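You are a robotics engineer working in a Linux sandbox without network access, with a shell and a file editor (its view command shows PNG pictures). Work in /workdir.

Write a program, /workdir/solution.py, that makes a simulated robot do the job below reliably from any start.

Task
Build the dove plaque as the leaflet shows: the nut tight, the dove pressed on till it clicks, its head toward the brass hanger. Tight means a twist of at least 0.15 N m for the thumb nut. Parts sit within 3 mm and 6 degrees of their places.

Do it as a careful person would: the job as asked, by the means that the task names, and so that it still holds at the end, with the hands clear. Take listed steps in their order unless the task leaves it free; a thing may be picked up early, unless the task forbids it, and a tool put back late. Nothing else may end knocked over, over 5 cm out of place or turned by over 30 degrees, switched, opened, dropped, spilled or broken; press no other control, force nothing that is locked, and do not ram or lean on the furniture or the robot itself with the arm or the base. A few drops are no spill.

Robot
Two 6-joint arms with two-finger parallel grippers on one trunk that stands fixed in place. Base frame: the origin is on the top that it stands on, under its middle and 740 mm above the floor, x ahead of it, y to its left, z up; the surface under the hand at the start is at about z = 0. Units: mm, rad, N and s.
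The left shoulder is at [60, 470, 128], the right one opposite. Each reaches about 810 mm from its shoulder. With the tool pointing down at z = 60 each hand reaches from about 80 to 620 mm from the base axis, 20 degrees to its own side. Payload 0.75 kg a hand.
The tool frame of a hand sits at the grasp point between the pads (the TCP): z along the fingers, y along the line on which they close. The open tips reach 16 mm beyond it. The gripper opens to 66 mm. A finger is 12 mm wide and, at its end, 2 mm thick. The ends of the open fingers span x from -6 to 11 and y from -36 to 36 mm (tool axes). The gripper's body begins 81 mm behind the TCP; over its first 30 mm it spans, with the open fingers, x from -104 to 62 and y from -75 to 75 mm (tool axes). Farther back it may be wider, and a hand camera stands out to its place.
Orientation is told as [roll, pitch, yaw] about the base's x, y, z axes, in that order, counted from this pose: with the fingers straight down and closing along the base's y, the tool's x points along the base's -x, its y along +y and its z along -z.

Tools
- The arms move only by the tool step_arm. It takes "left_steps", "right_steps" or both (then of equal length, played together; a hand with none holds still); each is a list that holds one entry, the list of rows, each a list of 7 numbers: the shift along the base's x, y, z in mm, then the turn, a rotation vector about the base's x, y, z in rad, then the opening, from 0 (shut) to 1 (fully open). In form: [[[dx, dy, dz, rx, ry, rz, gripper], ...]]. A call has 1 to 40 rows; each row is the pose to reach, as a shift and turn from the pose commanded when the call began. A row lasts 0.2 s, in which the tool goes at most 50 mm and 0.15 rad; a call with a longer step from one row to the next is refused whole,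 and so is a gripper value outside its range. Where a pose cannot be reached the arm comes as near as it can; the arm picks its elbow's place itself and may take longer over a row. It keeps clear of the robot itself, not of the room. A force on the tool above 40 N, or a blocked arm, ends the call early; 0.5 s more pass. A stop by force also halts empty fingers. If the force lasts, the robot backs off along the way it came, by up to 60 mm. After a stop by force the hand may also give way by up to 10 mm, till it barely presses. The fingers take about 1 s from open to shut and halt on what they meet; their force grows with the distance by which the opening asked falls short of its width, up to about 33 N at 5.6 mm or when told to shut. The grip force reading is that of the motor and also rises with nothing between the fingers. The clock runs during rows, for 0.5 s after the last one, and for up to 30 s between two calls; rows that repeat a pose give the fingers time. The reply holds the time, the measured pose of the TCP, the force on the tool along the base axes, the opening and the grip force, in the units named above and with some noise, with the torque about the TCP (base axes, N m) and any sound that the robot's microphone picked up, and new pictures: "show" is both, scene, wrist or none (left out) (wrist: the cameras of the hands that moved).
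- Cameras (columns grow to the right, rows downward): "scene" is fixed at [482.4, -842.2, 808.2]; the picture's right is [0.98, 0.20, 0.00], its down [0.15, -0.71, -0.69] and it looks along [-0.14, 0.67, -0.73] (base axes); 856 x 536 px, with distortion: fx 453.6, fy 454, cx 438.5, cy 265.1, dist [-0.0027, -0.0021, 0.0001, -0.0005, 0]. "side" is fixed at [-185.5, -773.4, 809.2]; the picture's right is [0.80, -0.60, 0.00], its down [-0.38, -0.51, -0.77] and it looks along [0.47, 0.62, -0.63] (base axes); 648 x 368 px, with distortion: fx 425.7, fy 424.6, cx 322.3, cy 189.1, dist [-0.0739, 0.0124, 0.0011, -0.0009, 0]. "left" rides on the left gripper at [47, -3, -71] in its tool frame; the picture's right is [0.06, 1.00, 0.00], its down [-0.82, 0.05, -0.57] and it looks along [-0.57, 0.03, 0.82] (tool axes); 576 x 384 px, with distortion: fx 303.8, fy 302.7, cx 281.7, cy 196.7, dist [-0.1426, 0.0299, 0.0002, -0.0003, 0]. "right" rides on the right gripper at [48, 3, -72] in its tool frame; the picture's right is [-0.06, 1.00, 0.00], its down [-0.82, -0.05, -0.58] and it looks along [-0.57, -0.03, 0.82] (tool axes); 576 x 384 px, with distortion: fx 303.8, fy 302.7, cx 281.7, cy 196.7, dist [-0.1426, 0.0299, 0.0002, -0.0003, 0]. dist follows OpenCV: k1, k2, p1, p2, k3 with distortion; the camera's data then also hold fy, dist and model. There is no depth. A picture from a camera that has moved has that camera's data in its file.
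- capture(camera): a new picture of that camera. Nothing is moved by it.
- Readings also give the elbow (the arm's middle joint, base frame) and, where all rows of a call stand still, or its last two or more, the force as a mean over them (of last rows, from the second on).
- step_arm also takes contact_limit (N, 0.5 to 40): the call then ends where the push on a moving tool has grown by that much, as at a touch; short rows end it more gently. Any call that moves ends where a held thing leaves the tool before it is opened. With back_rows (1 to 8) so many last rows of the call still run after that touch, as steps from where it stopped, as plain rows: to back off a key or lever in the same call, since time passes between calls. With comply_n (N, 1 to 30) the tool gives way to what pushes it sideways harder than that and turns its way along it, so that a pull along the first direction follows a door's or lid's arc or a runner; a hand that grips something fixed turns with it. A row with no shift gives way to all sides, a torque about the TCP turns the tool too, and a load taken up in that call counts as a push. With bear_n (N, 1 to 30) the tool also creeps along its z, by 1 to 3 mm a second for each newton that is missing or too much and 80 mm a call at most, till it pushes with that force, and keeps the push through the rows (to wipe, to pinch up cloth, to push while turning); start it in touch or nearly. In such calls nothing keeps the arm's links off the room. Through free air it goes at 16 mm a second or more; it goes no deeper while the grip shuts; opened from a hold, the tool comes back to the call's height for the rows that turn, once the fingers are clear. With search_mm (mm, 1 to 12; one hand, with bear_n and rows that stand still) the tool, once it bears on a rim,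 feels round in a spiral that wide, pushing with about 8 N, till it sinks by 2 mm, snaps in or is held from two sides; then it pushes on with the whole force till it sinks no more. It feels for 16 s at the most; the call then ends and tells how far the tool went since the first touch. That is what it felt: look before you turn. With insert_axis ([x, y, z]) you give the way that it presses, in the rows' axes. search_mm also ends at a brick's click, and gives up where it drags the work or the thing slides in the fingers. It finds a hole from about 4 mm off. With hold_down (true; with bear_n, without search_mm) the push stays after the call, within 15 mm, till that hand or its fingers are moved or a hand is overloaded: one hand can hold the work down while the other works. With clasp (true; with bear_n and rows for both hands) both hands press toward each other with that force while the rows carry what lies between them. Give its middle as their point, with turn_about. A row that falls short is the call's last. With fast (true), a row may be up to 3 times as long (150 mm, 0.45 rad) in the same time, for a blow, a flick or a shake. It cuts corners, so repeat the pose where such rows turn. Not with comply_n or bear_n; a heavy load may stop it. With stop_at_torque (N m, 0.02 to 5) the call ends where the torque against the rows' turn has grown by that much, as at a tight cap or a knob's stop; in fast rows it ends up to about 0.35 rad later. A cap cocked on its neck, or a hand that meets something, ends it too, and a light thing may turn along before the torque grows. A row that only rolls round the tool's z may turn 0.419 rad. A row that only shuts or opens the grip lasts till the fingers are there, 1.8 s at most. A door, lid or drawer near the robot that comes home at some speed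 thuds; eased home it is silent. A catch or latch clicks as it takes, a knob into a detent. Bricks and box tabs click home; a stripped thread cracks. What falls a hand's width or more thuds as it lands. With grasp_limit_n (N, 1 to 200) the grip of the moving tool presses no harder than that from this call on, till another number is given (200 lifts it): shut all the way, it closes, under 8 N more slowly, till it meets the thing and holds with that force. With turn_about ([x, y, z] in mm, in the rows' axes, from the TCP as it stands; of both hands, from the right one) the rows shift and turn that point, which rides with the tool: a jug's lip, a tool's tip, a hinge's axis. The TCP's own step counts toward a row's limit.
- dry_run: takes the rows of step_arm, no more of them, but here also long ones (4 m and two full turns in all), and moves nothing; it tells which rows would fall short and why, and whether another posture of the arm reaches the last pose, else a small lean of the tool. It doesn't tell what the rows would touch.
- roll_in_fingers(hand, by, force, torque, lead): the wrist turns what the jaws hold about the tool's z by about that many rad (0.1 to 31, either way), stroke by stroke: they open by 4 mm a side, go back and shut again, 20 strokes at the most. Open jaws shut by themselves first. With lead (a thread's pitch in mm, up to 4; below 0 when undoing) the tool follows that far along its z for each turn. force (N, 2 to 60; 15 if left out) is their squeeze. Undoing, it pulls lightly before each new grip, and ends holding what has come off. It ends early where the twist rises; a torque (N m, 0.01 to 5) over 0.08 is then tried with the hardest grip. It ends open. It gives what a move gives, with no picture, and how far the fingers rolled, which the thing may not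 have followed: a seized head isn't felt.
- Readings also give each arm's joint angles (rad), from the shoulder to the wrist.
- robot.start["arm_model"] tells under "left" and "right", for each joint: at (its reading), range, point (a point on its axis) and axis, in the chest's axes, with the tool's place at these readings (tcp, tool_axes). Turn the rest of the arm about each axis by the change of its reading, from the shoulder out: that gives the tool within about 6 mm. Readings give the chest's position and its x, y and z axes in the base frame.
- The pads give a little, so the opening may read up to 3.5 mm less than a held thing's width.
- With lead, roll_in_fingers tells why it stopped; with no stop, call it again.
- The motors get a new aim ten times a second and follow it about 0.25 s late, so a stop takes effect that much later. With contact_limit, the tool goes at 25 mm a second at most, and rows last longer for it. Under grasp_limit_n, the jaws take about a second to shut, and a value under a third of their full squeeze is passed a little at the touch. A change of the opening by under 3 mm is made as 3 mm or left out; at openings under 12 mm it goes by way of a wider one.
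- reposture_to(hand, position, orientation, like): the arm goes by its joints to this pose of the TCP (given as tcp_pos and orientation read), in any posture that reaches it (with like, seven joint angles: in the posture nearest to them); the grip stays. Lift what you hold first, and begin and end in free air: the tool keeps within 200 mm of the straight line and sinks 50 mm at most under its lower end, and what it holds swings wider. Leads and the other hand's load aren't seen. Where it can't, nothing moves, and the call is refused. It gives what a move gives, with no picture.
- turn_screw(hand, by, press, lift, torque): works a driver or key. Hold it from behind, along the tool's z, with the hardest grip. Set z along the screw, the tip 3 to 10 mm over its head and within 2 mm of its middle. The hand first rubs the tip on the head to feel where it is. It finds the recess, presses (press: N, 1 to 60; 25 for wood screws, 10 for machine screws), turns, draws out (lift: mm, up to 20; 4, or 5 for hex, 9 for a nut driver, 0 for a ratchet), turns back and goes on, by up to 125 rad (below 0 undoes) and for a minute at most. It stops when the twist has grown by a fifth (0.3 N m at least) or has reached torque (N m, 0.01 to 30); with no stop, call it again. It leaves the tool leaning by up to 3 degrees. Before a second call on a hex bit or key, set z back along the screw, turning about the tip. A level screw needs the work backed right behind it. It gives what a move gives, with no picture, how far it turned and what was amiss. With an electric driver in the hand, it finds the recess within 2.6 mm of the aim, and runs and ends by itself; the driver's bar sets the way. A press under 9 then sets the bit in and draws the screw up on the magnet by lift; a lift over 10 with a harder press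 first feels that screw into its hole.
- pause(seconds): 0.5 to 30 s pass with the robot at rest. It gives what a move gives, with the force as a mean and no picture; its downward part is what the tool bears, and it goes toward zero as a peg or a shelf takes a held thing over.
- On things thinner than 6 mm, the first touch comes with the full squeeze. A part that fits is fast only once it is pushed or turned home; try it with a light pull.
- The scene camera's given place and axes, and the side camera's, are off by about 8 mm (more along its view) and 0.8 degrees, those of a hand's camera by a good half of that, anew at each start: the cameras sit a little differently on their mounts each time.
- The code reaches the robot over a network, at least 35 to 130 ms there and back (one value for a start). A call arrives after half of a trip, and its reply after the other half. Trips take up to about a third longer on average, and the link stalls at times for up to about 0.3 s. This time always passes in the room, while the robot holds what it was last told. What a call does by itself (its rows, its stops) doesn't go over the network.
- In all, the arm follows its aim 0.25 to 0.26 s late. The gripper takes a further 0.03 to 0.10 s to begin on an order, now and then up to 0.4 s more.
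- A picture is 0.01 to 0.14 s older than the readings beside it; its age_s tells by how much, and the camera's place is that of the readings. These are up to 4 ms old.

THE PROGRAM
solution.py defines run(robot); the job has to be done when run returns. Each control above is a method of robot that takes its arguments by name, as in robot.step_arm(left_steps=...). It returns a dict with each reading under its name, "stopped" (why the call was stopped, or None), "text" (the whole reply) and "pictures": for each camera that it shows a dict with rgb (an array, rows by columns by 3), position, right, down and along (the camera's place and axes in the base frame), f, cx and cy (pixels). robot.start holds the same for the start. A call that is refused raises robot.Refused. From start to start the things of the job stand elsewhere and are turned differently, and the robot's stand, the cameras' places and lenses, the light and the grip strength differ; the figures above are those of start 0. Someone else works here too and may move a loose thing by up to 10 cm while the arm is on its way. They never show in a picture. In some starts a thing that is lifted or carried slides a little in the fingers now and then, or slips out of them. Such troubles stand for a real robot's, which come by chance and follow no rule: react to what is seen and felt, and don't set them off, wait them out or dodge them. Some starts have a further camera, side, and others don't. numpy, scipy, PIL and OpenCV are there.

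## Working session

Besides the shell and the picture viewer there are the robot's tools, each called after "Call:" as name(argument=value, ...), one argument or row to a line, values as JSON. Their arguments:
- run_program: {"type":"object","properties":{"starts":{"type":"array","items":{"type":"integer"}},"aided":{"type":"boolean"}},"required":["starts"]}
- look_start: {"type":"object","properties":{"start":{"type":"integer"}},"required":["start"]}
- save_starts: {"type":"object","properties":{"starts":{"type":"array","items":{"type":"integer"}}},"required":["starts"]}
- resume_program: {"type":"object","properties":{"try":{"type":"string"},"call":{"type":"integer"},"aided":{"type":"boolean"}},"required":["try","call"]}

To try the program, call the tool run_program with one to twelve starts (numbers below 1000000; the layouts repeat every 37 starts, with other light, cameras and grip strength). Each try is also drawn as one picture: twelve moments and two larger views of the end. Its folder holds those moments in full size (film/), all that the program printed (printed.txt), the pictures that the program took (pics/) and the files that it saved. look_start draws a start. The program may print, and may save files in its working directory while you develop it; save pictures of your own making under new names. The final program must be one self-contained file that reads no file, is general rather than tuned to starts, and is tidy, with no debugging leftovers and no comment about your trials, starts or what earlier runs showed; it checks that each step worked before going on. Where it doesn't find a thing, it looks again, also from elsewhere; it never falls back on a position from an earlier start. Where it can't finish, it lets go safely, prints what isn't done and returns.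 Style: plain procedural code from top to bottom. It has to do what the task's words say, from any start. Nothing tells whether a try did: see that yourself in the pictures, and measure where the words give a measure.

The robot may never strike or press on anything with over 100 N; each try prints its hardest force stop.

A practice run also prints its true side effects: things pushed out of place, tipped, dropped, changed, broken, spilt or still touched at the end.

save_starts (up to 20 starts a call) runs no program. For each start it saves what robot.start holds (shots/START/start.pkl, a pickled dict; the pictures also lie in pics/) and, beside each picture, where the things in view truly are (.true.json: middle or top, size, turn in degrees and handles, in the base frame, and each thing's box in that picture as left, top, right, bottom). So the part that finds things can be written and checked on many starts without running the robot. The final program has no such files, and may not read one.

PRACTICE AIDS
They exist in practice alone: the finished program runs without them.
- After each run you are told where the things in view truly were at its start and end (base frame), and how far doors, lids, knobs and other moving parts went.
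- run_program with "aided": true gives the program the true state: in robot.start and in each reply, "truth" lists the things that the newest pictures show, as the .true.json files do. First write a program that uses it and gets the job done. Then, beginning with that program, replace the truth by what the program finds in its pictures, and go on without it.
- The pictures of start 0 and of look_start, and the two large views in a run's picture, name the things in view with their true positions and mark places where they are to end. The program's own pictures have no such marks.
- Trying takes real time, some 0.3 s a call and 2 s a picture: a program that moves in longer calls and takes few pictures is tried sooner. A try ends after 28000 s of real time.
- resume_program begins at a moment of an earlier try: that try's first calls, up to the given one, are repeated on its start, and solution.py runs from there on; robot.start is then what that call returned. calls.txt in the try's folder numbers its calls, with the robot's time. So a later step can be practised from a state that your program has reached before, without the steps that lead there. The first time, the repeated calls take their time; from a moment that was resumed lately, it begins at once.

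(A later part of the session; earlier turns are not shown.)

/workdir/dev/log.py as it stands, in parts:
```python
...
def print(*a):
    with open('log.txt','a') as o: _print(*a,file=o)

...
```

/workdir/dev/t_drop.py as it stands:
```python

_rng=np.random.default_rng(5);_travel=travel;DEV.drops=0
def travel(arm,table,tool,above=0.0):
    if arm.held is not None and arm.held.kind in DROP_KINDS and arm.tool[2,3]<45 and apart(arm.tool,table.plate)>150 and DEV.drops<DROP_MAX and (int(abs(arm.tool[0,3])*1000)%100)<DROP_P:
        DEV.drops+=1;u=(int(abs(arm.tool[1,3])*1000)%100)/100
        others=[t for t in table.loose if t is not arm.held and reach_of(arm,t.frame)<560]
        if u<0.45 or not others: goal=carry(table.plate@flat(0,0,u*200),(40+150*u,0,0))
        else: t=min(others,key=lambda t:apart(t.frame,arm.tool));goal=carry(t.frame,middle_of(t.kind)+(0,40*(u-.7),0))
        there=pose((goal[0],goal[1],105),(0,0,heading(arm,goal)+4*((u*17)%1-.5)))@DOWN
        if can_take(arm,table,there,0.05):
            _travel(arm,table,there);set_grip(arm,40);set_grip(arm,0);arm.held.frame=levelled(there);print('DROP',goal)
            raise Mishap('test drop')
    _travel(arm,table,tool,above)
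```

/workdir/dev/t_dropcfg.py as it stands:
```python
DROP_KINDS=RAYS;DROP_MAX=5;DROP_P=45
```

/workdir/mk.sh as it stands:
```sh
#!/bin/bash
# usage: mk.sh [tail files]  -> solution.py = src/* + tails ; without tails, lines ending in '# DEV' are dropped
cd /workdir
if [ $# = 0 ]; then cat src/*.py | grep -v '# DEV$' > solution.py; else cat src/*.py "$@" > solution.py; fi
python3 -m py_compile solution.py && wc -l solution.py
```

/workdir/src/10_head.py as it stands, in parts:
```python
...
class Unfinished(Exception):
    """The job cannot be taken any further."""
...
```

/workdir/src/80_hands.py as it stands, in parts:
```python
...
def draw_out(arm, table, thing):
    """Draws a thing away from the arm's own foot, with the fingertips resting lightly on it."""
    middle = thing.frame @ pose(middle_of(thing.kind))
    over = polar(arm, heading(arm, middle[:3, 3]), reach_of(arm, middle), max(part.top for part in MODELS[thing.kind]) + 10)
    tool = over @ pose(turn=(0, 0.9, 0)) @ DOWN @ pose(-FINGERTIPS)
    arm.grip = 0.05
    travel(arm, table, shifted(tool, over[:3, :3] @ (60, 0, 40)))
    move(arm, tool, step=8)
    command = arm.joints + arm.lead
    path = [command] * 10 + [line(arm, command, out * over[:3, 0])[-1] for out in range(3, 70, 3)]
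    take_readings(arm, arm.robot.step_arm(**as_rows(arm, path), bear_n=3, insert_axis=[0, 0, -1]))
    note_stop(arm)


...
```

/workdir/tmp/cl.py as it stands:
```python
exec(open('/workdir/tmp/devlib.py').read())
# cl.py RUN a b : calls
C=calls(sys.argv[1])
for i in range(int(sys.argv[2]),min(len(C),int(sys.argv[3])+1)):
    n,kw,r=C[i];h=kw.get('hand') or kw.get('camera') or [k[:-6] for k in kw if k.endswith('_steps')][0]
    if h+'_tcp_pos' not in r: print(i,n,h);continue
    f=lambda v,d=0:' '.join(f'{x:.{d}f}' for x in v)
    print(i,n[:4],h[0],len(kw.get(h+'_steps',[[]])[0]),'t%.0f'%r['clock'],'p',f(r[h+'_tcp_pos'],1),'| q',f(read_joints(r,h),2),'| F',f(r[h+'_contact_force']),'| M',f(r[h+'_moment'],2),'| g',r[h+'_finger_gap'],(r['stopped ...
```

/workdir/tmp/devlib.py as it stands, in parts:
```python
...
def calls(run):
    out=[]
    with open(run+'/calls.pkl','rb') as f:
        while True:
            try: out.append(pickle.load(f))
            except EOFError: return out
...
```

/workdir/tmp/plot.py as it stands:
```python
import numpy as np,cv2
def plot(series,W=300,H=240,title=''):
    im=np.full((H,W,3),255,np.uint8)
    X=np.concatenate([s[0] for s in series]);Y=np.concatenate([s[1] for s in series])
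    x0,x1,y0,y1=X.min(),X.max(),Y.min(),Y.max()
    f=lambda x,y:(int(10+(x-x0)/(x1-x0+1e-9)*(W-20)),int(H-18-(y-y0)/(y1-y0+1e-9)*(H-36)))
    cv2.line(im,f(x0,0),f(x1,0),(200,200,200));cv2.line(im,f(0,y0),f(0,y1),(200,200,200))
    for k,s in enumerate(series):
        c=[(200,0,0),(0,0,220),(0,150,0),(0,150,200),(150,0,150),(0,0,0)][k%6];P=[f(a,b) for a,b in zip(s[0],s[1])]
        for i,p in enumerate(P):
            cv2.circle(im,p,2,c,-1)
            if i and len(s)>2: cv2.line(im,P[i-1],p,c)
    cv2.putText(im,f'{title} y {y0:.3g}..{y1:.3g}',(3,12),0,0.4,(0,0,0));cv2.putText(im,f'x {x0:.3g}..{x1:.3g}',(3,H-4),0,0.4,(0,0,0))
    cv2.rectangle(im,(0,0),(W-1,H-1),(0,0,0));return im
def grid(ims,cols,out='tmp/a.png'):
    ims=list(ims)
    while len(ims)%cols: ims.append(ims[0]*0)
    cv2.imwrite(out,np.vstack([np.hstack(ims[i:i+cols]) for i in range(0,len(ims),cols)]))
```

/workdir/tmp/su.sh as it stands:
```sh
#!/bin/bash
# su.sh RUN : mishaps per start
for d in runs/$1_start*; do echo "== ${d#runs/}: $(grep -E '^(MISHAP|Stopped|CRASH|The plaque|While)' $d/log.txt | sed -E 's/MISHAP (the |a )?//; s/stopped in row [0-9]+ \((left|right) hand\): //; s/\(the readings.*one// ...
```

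```bash
cd /workdir && python3 tmp/cl.py runs/037_start27 28 33; python3 -c "
exec(open('tmp/devlib.py').read());print(calls('runs/037_start27')[30][2]['text'][-420:])"
```

```text
28 step r 14 t194 p 17.7 -277.3 69.5 | q 1.75 0.29 2.05 0.03 1.73 -0.01 | F -0 4 6 | M -0.36 -0.03 -0.06 | g 4.0 
29 step r 12 t197 p 29.1 -338.4 35.0 | q 1.75 0.25 2.31 0.03 1.52 -0.01 | F -1 7 8 | M 1.00 0.31 0.02 | g 4.0 
30 step r 33 t204 p 15.4 -273.9 33.9 | q 1.76 0.38 2.06 0.03 1.62 -0.01 | F 2 -14 8 | M 1.20 0.36 0.00 | g 4.0 
31 step r 15 t208 p 228.4 -351.0 167.3 | q 0.58 -0.46 2.22 0.04 1.42 -0.00 | F 8 6 4 | M -0.13 0.35 0.04 | g 4.0 
orientation: [0.056, 0.923, 1.787]
right_contact_force: [2.2, -14.1, 7.7]
right_moment: [1.2, 0.36, 0.0]
right_finger_gap: 4.0
right_gripper_force: 0.0
right_joint angles: [1.759, 0.384, 0.0, 2.059, 0.035, 1.623, -0.016]
right_elbow: [29.1, -305.0, 384.1]
right joints allow a turn about the tool's z of: [2.967, -2.967]
chest position: [-0.0, -0.1, 128.0]
chest axes: [[1.0, 0.0, 0.0], [0.0, 1.0, 0.0], [0.0, 0.0, 1.0]]
```

```bash
cd /workdir && sed -i 's/for part in MODELS\[thing.kind\]) + 10)/for part in MODELS[thing.kind]) + 20)/; s/path = \[command\] \* 10 + /path = [command] * 14 + /' src/80_hands.py && cat > dev/t_rays_only.py <<'E'

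_next_step=next_step
def next_step(arms,table):
    if len(table.fitted)>=12 and table.inspected: raise Unfinished('test done')
    _next_step(arms,table)
E
./mk.sh dev/log.py dev/t_dropcfg.py dev/t_drop.py
```

```text
2135 solution.py
```

Call:
run_program(
  starts=[13,14,15,16],
  aided=true,
)

```text
start 13: the program ran to its end; ended at 1750 s after 957 calls; force stops 0; side effects: none; picture: runs/038_start13/film.png
truly, at the start (base frame, mm): back plate middle [350.0, 13.0, 31.0], turned 2.0 degrees; long ray middle [148.0, 91.0, 6.0], turned -110.0 degrees; long ray middle [269.0, 272.0, 6.0], turned -11.0 degrees; long ray middle [233.0, 441.0, 6.0], turned 155.0 degrees; long ray middle [429.0, 200.0, 6.0], turned -16.0 degrees; long ray middle [438.0, 271.0, 6.0], turned -10.0 degrees; long ray middle [346.0, 339.0, 6.0], turned 4.0 degrees; short ray middle [227.0, -346.0, 6.0], turned -65.0 degrees; short ray middle [77.0, -114.0, 6.0], turned 8.0 degrees; short ray middle [184.0, -33.0, 6.0], turned 9.0 degrees; short ray middle [231.0, -148.0, 6.0], turned -160.0 degrees; short ray middle [451.0, -188.0, 6.0], turned -51.0 degrees; short ray middle [306.0, -237.0, 6.0], turned 84.0 degrees; clamp disc middle [422.0, -359.0, 9.0], turned 51.0 degrees; thumb nut middle [77.0, -324.0, 6.0], turned -105.0 degrees; wooden dove middle [513.0, 413.0, 9.0], turned 8.0 degrees
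truly, at the end (base frame, mm): back plate middle [210.0, 20.0, 31.0], turned 17.0 degrees; long ray middle [133.0, -26.0, 15.0], turned -163.0 degrees; long ray middle [152.0, 59.0, 15.0], turned 137.0 degrees; long ray middle [300.0, 24.0, 15.0], turned 17.0 degrees; long ray middle [196.0, -86.0, 15.0], turned -103.0 degrees; long ray middle [236.0, 84.0, 15.0], turned 77.0 degrees; long ray middle [415.0, 295.0, 11.0], turned -160.0 degrees; short ray middle [227.0, -346.0, 6.0], turned -65.0 degrees; short ray middle [373.0, -221.0, 6.0], turned -53.0 degrees; short ray middle [214.0, 208.0, 6.0], turned -14.0 degrees; short ray middle [162.0, -203.0, 6.0], turned -150.0 degrees; short ray middle [451.0, -188.0, 6.0], turned -51.0 degrees; short ray middle [306.0, -237.0, 6.0], turned 84.0 degrees; clamp disc middle [422.0, -359.0, 9.0], turned 51.0 degrees; thumb nut middle [77.0, -324.0, 6.0], turned -105.0 degrees; wooden dove middle [513.0, 413.0, 9.0], turned 8.0 degrees

start 14: the program ran to its end; ended at 2159 s after 1230 calls; force stops 0; side effects: none; picture: runs/038_start14/film.png
truly, at the start (base frame, mm): back plate middle [402.0, 28.0, 31.0], turned -102.0 degrees; long ray middle [293.0, 180.0, 6.0], turned -10.0 degrees; long ray middle [350.0, 273.0, 6.0], turned 55.0 degrees; long ray middle [154.0, 237.0, 6.0], turned 53.0 degrees; long ray middle [468.0, 176.0, 6.0], turned -29.0 degrees; long ray middle [488.0, 284.0, 6.0], turned -11.0 degrees; long ray middle [597.0, 281.0, 6.0], turned 76.0 degrees; short ray middle [308.0, -80.0, 6.0], turned 159.0 degrees; short ray middle [233.0, 55.0, 6.0], turned -124.0 degrees; short ray middle [133.0, -62.0, 6.0], turned -92.0 degrees; short ray middle [295.0, -335.0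, 6.0], turned 74.0 degrees; short ray middle [406.0, -149.0, 6.0], turned 175.0 degrees; short ray middle [278.0, -485.0, 6.0], turned 39.0 degrees; clamp disc middle [78.0, -284.0, 9.0], turned -97.0 degrees; thumb nut middle [411.0, -376.0, 6.0], turned -24.0 degrees; wooden dove middle [514.0, 441.0, 9.0], turned 174.0 degrees
truly, at the end (base frame, mm): back plate middle [233.0, -5.0, 31.0], turned -97.0 degrees; long ray middle [201.0, -89.0, 15.0], turned -97.0 degrees; long ray middle [282.0, -54.0, 15.0], turned -36.0 degrees; long ray middle [131.0, -38.0, 15.0], turned -157.0 degrees; long ray middle [221.0, 84.0, 15.0], turned 84.0 degrees; long ray middle [292.0, 31.0, 15.0], turned 23.0 degrees; long ray middle [141.0, 49.0, 15.0], turned 143.0 degrees; short ray middle [240.0, -68.0, 15.0], turned -66.0 degrees; short ray middle [254.0, 55.0, 15.0], turned 53.0 degrees; short ray middle [140.0, 5.0, 15.0], turned 173.0 degrees; short ray middle [169.0, -60.0, 15.0], turned -126.0 degrees; short ray middle [283.0, -11.0, 15.0], turned -7.0 degrees; short ray middle [183.0, 63.0, 15.0], turned 113.0 degrees; clamp disc middle [211.0, -3.0, 30.0], turned -109.0 degrees; thumb nut middle [211.0, -2.0, 44.0], turned 11.0 degrees; wooden dove middle [209.0, -2.0, 62.0], turned -97.0 degrees

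start 15: the program ran to its end; ended at 1601 s after 841 calls; force stops 0; side effects: none; picture: runs/038_start15/film.png
truly, at the start (base frame, mm): back plate middle [349.0, -12.0, 31.0], turned -101.0 degrees; long ray middle [194.0, 185.0, 6.0], turned -20.0 degrees; long ray middle [432.0, 280.0, 6.0], turned -16.0 degrees; long ray middle [399.0, 393.0, 6.0], turned 53.0 degrees; long ray middle [371.0, 188.0, 6.0], turned -126.0 degrees; long ray middle [288.0, 293.0, 6.0], turned 100.0 degrees; long ray middle [564.0, 302.0, 6.0], turned 96.0 degrees; short ray middle [208.0, -154.0, 6.0], turned -13.0 degrees; short ray middle [310.0, -315.0, 6.0], turned -106.0 degrees; short ray middle [14.0, -137.0, 6.0], turned -125.0 degrees; short ray middle [345.0, -193.0, 6.0], turned 28.0 degrees; short ray middle [251.0, -341.0, 6.0], turned -94.0 degrees; short ray middle [437.0, -263.0, 6.0], turned 124.0 degrees; clamp disc middle [483.0, -465.0, 9.0], turned 26.0 degrees; thumb nut middle [181.0, -270.0, 6.0], turned -2.0 degrees; wooden dove middle [578.0, 426.0, 9.0], turned -8.0 degrees
truly, at the end (base frame, mm): back plate middle [246.0, 0.0, 31.0], turned -107.0 degrees; long ray middle [392.0, 161.0, 6.0], turned -90.0 degrees; long ray middle [135.0, -16.0, 16.0], turned -165.0 degrees; long ray middle [570.0, 367.0, 11.0], turned -9.0 degrees; long ray middle [234.0, 120.0, 6.0], turned 16.0 degrees; long ray middle [176.0, 125.0, 6.0], turned -147.0 degrees; long ray middle [564.0, 301.0, 6.0], turned 96.0 degrees; short ray middle [177.0, -268.0, 17.0], turned 120.0 degrees; short ray middle [310.0, -315.0, 6.0], turned -106.0 degrees; short ray middle [14.0, -137.0, 6.0], turned -125.0 degrees; short ray middle [345.0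, -193.0, 6.0], turned 28.0 degrees; short ray middle [251.0, -341.0, 6.0], turned -94.0 degrees; short ray middle [437.0, -263.0, 6.0], turned 124.0 degrees; clamp disc middle [483.0, -465.0, 9.0], turned 26.0 degrees; thumb nut middle [181.0, -270.0, 6.0], turned -2.0 degrees; wooden dove middle [578.0, 426.0, 9.0], turned -8.0 degrees

start 16: the program ran to its end; ended at 2485 s after 1188 calls; force stops 0; side effects: none; picture: runs/038_start16/film.png
truly, at the start (base frame, mm): back plate middle [339.0, -45.0, 31.0], turned -80.0 degrees; long ray middle [210.0, 56.0, 6.0], turned -170.0 degrees; long ray middle [142.0, 149.0, 6.0], turned 37.0 degrees; long ray middle [411.0, 342.0, 6.0], turned -91.0 degrees; long ray middle [429.0, 122.0, 6.0], turned 167.0 degrees; long ray middle [177.0, 282.0, 6.0], turned 95.0 degrees; long ray middle [277.0, 162.0, 6.0], turned -1.0 degrees; short ray middle [360.0, -387.0, 6.0], turned -124.0 degrees; short ray middle [140.0, -135.0, 6.0], turned -37.0 degrees; short ray middle [242.0, -244.0, 6.0], turned -104.0 degrees; short ray middle [354.0, -170.0, 6.0], turned -175.0 degrees; short ray middle [447.0, -208.0, 6.0], turned 170.0 degrees; short ray middle [498.0, -275.0, 6.0], turned 20.0 degrees; clamp disc middle [604.0, -400.0, 9.0], turned 56.0 degrees; thumb nut middle [352.0, -289.0, 6.0], turned 115.0 degrees; wooden dove middle [249.0, 450.0, 9.0], turned 5.0 degrees
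truly, at the end (base frame, mm): back plate middle [252.0, -1.0, 31.0], turned -96.0 degrees; long ray middle [94.0, 241.0, 6.0], turned -126.0 degrees; long ray middle [239.0, 88.0, 15.0], turned 84.0 degrees; long ray middle [285.0, 438.0, 12.0], turned 109.0 degrees; long ray middle [159.0, 52.0, 15.0], turned 144.0 degrees; long ray middle [98.0, 263.0, 18.0], turned -37.0 degrees; long ray middle [224.0, -89.0, 16.0], turned -91.0 degrees; short ray middle [360.0, -387.0, 6.0], turned -124.0 degrees; short ray middle [140.0, -135.0, 6.0], turned -37.0 degrees; short ray middle [242.0, -244.0, 6.0], turned -104.0 degrees; short ray middle [354.0, -170.0, 6.0], turned -175.0 degrees; short ray middle [447.0, -208.0, 6.0], turned 170.0 degrees; short ray middle [498.0, -275.0, 6.0], turned 20.0 degrees; clamp disc middle [604.0, -400.0, 9.0], turned 56.0 degrees; thumb nut middle [352.0, -289.0, 6.0], turned 115.0 degrees; wooden dove middle [250.0, 449.0, 9.0], turned 4.0 degrees
```

```bash
cd /workdir; tmp/su.sh 038 | cut -c1-900
```

```text
== 038_start13: test drop@82;test drop@126;test drop@170;short otherwise@243;test drop@282;test drop@356;Stopped, because the work does not get any further. ;
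== 038_start14: test drop@95;test drop@145;test drop@214;test drop@255;test drop@349;long notflat@489;long notflat@593;dove did not go onto the bolt@1191;The plaque is built.;
== 038_start15: test drop@69;fingers did not get down round the thing@264;test drop@337;test drop@383;nut is not where it was@432;nut is not where it was@490; held thing left the tool@538;fingers did not shut on the nut@590;fingers did not shut on the nut@642;nut is not where it was@685;fingers did not shut on the nut@735;fingers did not shut on the nut@787;nut otherwise@840;Stopped, because the nut otherwise. ;
== 038_start16: test drop@86;test drop@203;test drop@328;test drop@368;test drop@414;long is not where it was@519;long cannot be reached@608;long is not where it was@710;long cannot be reached@802;long is not where it was@902;long is not where it was@996;long is not where it was@1090;long cannot be reached@1187;Stopped, because the long cannot be reached. ;
```

```bash
cd /workdir && cat > tmp/lg.sh <<'E'
#!/bin/bash
# lg.sh RUN fromCK toCK [regex to drop] : compact log
awk -v a=$2 -v b=$3 '/^CK/{c=$2} c>=a&&c<b' runs/$1/log.txt | grep -vE "^ *(miss|plate|pushed|sunk|dipped|calib|${4:-zzz})" | sed -E 's/np.float64\(([0-9.]*)\)/\1/g; s/survey \[(.*)\] \[.*/survey \1/; s/\(.(....?)., 0(\.[0-9]*)\),?/\1\2/g; s/([0-9]{2,})\.[0-9]*/\1/g; s/ +/ /g; s/\[ /[/g; s/ \]/]/g; s/ ray//; s/share //' | cut -c1-170
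E
chmod +x tmp/lg.sh; tmp/lg.sh 038_start13 600 2000 'fingers|CK|down' | tail -32 | head -24; grep -c aside runs/038_start13/log.txt
```

```text
 aside long [471 311 0. -0. -0. -2.84]
take long left [470 310 0. -0. -0. -2.84] [0. 0. 0. 0. 0. 0.] call 870
 see long 197 0.48 n 66 [-0.34 -6.95 0.06 -0. -0.04 108]
 askew long 197 0.97 n 60 tilt 1.57 [425 301 10] TRUE long z 11 tilt 90 r 359
 gap 10 [0.12 0.47 -0.07]
 aside long [471 311 0. -0. -0. -2.84]
take long left [470 312 0. -0. -0. -2.84] [0. 0. 0. 0. 0. 0.] call 884
 see long 199 0.24 n 33 [-0.23 -5.76 0.08 0. -0.15 87]
 askew long 199 0.90 n 171 tilt 1.54 [419 302 9.18] TRUE long z 11 tilt 90 r 359
 gap 10 [-0.52 1.2 -2.16]
 aside long [471 311 0. -0. -0. -2.84]
take long left [471 313 0. -0. -0. -2.84] [0. 0. 0. 0. 0. 0.] call 899
 see long 201 0.52 n 67 [-1.55 -8.28 0.04 0.03 0.14 128]
 askew long 201 0.95 n 190 tilt 1.54 [423 304 9.97] TRUE long z 11 tilt 90 r 363
 gap 10 [-1.26 0.85 -0.84]
 aside long [471 311 0. -0. -0. -2.84]
take long left [469 311 0. -0. -0. -2.84] [0. 0. 0. 0. 0. 0.] call 913
 see long 203 0.21 n 28 [-2.22 2.57 0. -0.04 -0.04 -49]
 askew long 203 0.91 n 132 tilt 1.53 [421 303 10] TRUE long z 11 tilt 90 r 360
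 gap 10 [-0.79 0.71 -0.37]
 aside long [471 311 0. -0. -0. -2.84]
take long left [470 310 0. -0. -0. -2.84] [0. 0. 0. 0. 0. 0.] call 927
 see long 205 0.20 n 28 [-0.95 1.91 -0.07 0. 0.18 -47]
 askew long 205 0.95 n 138 tilt 1.54 [420 302 9.36] TRUE long z 11 tilt 90 r 359
38
```

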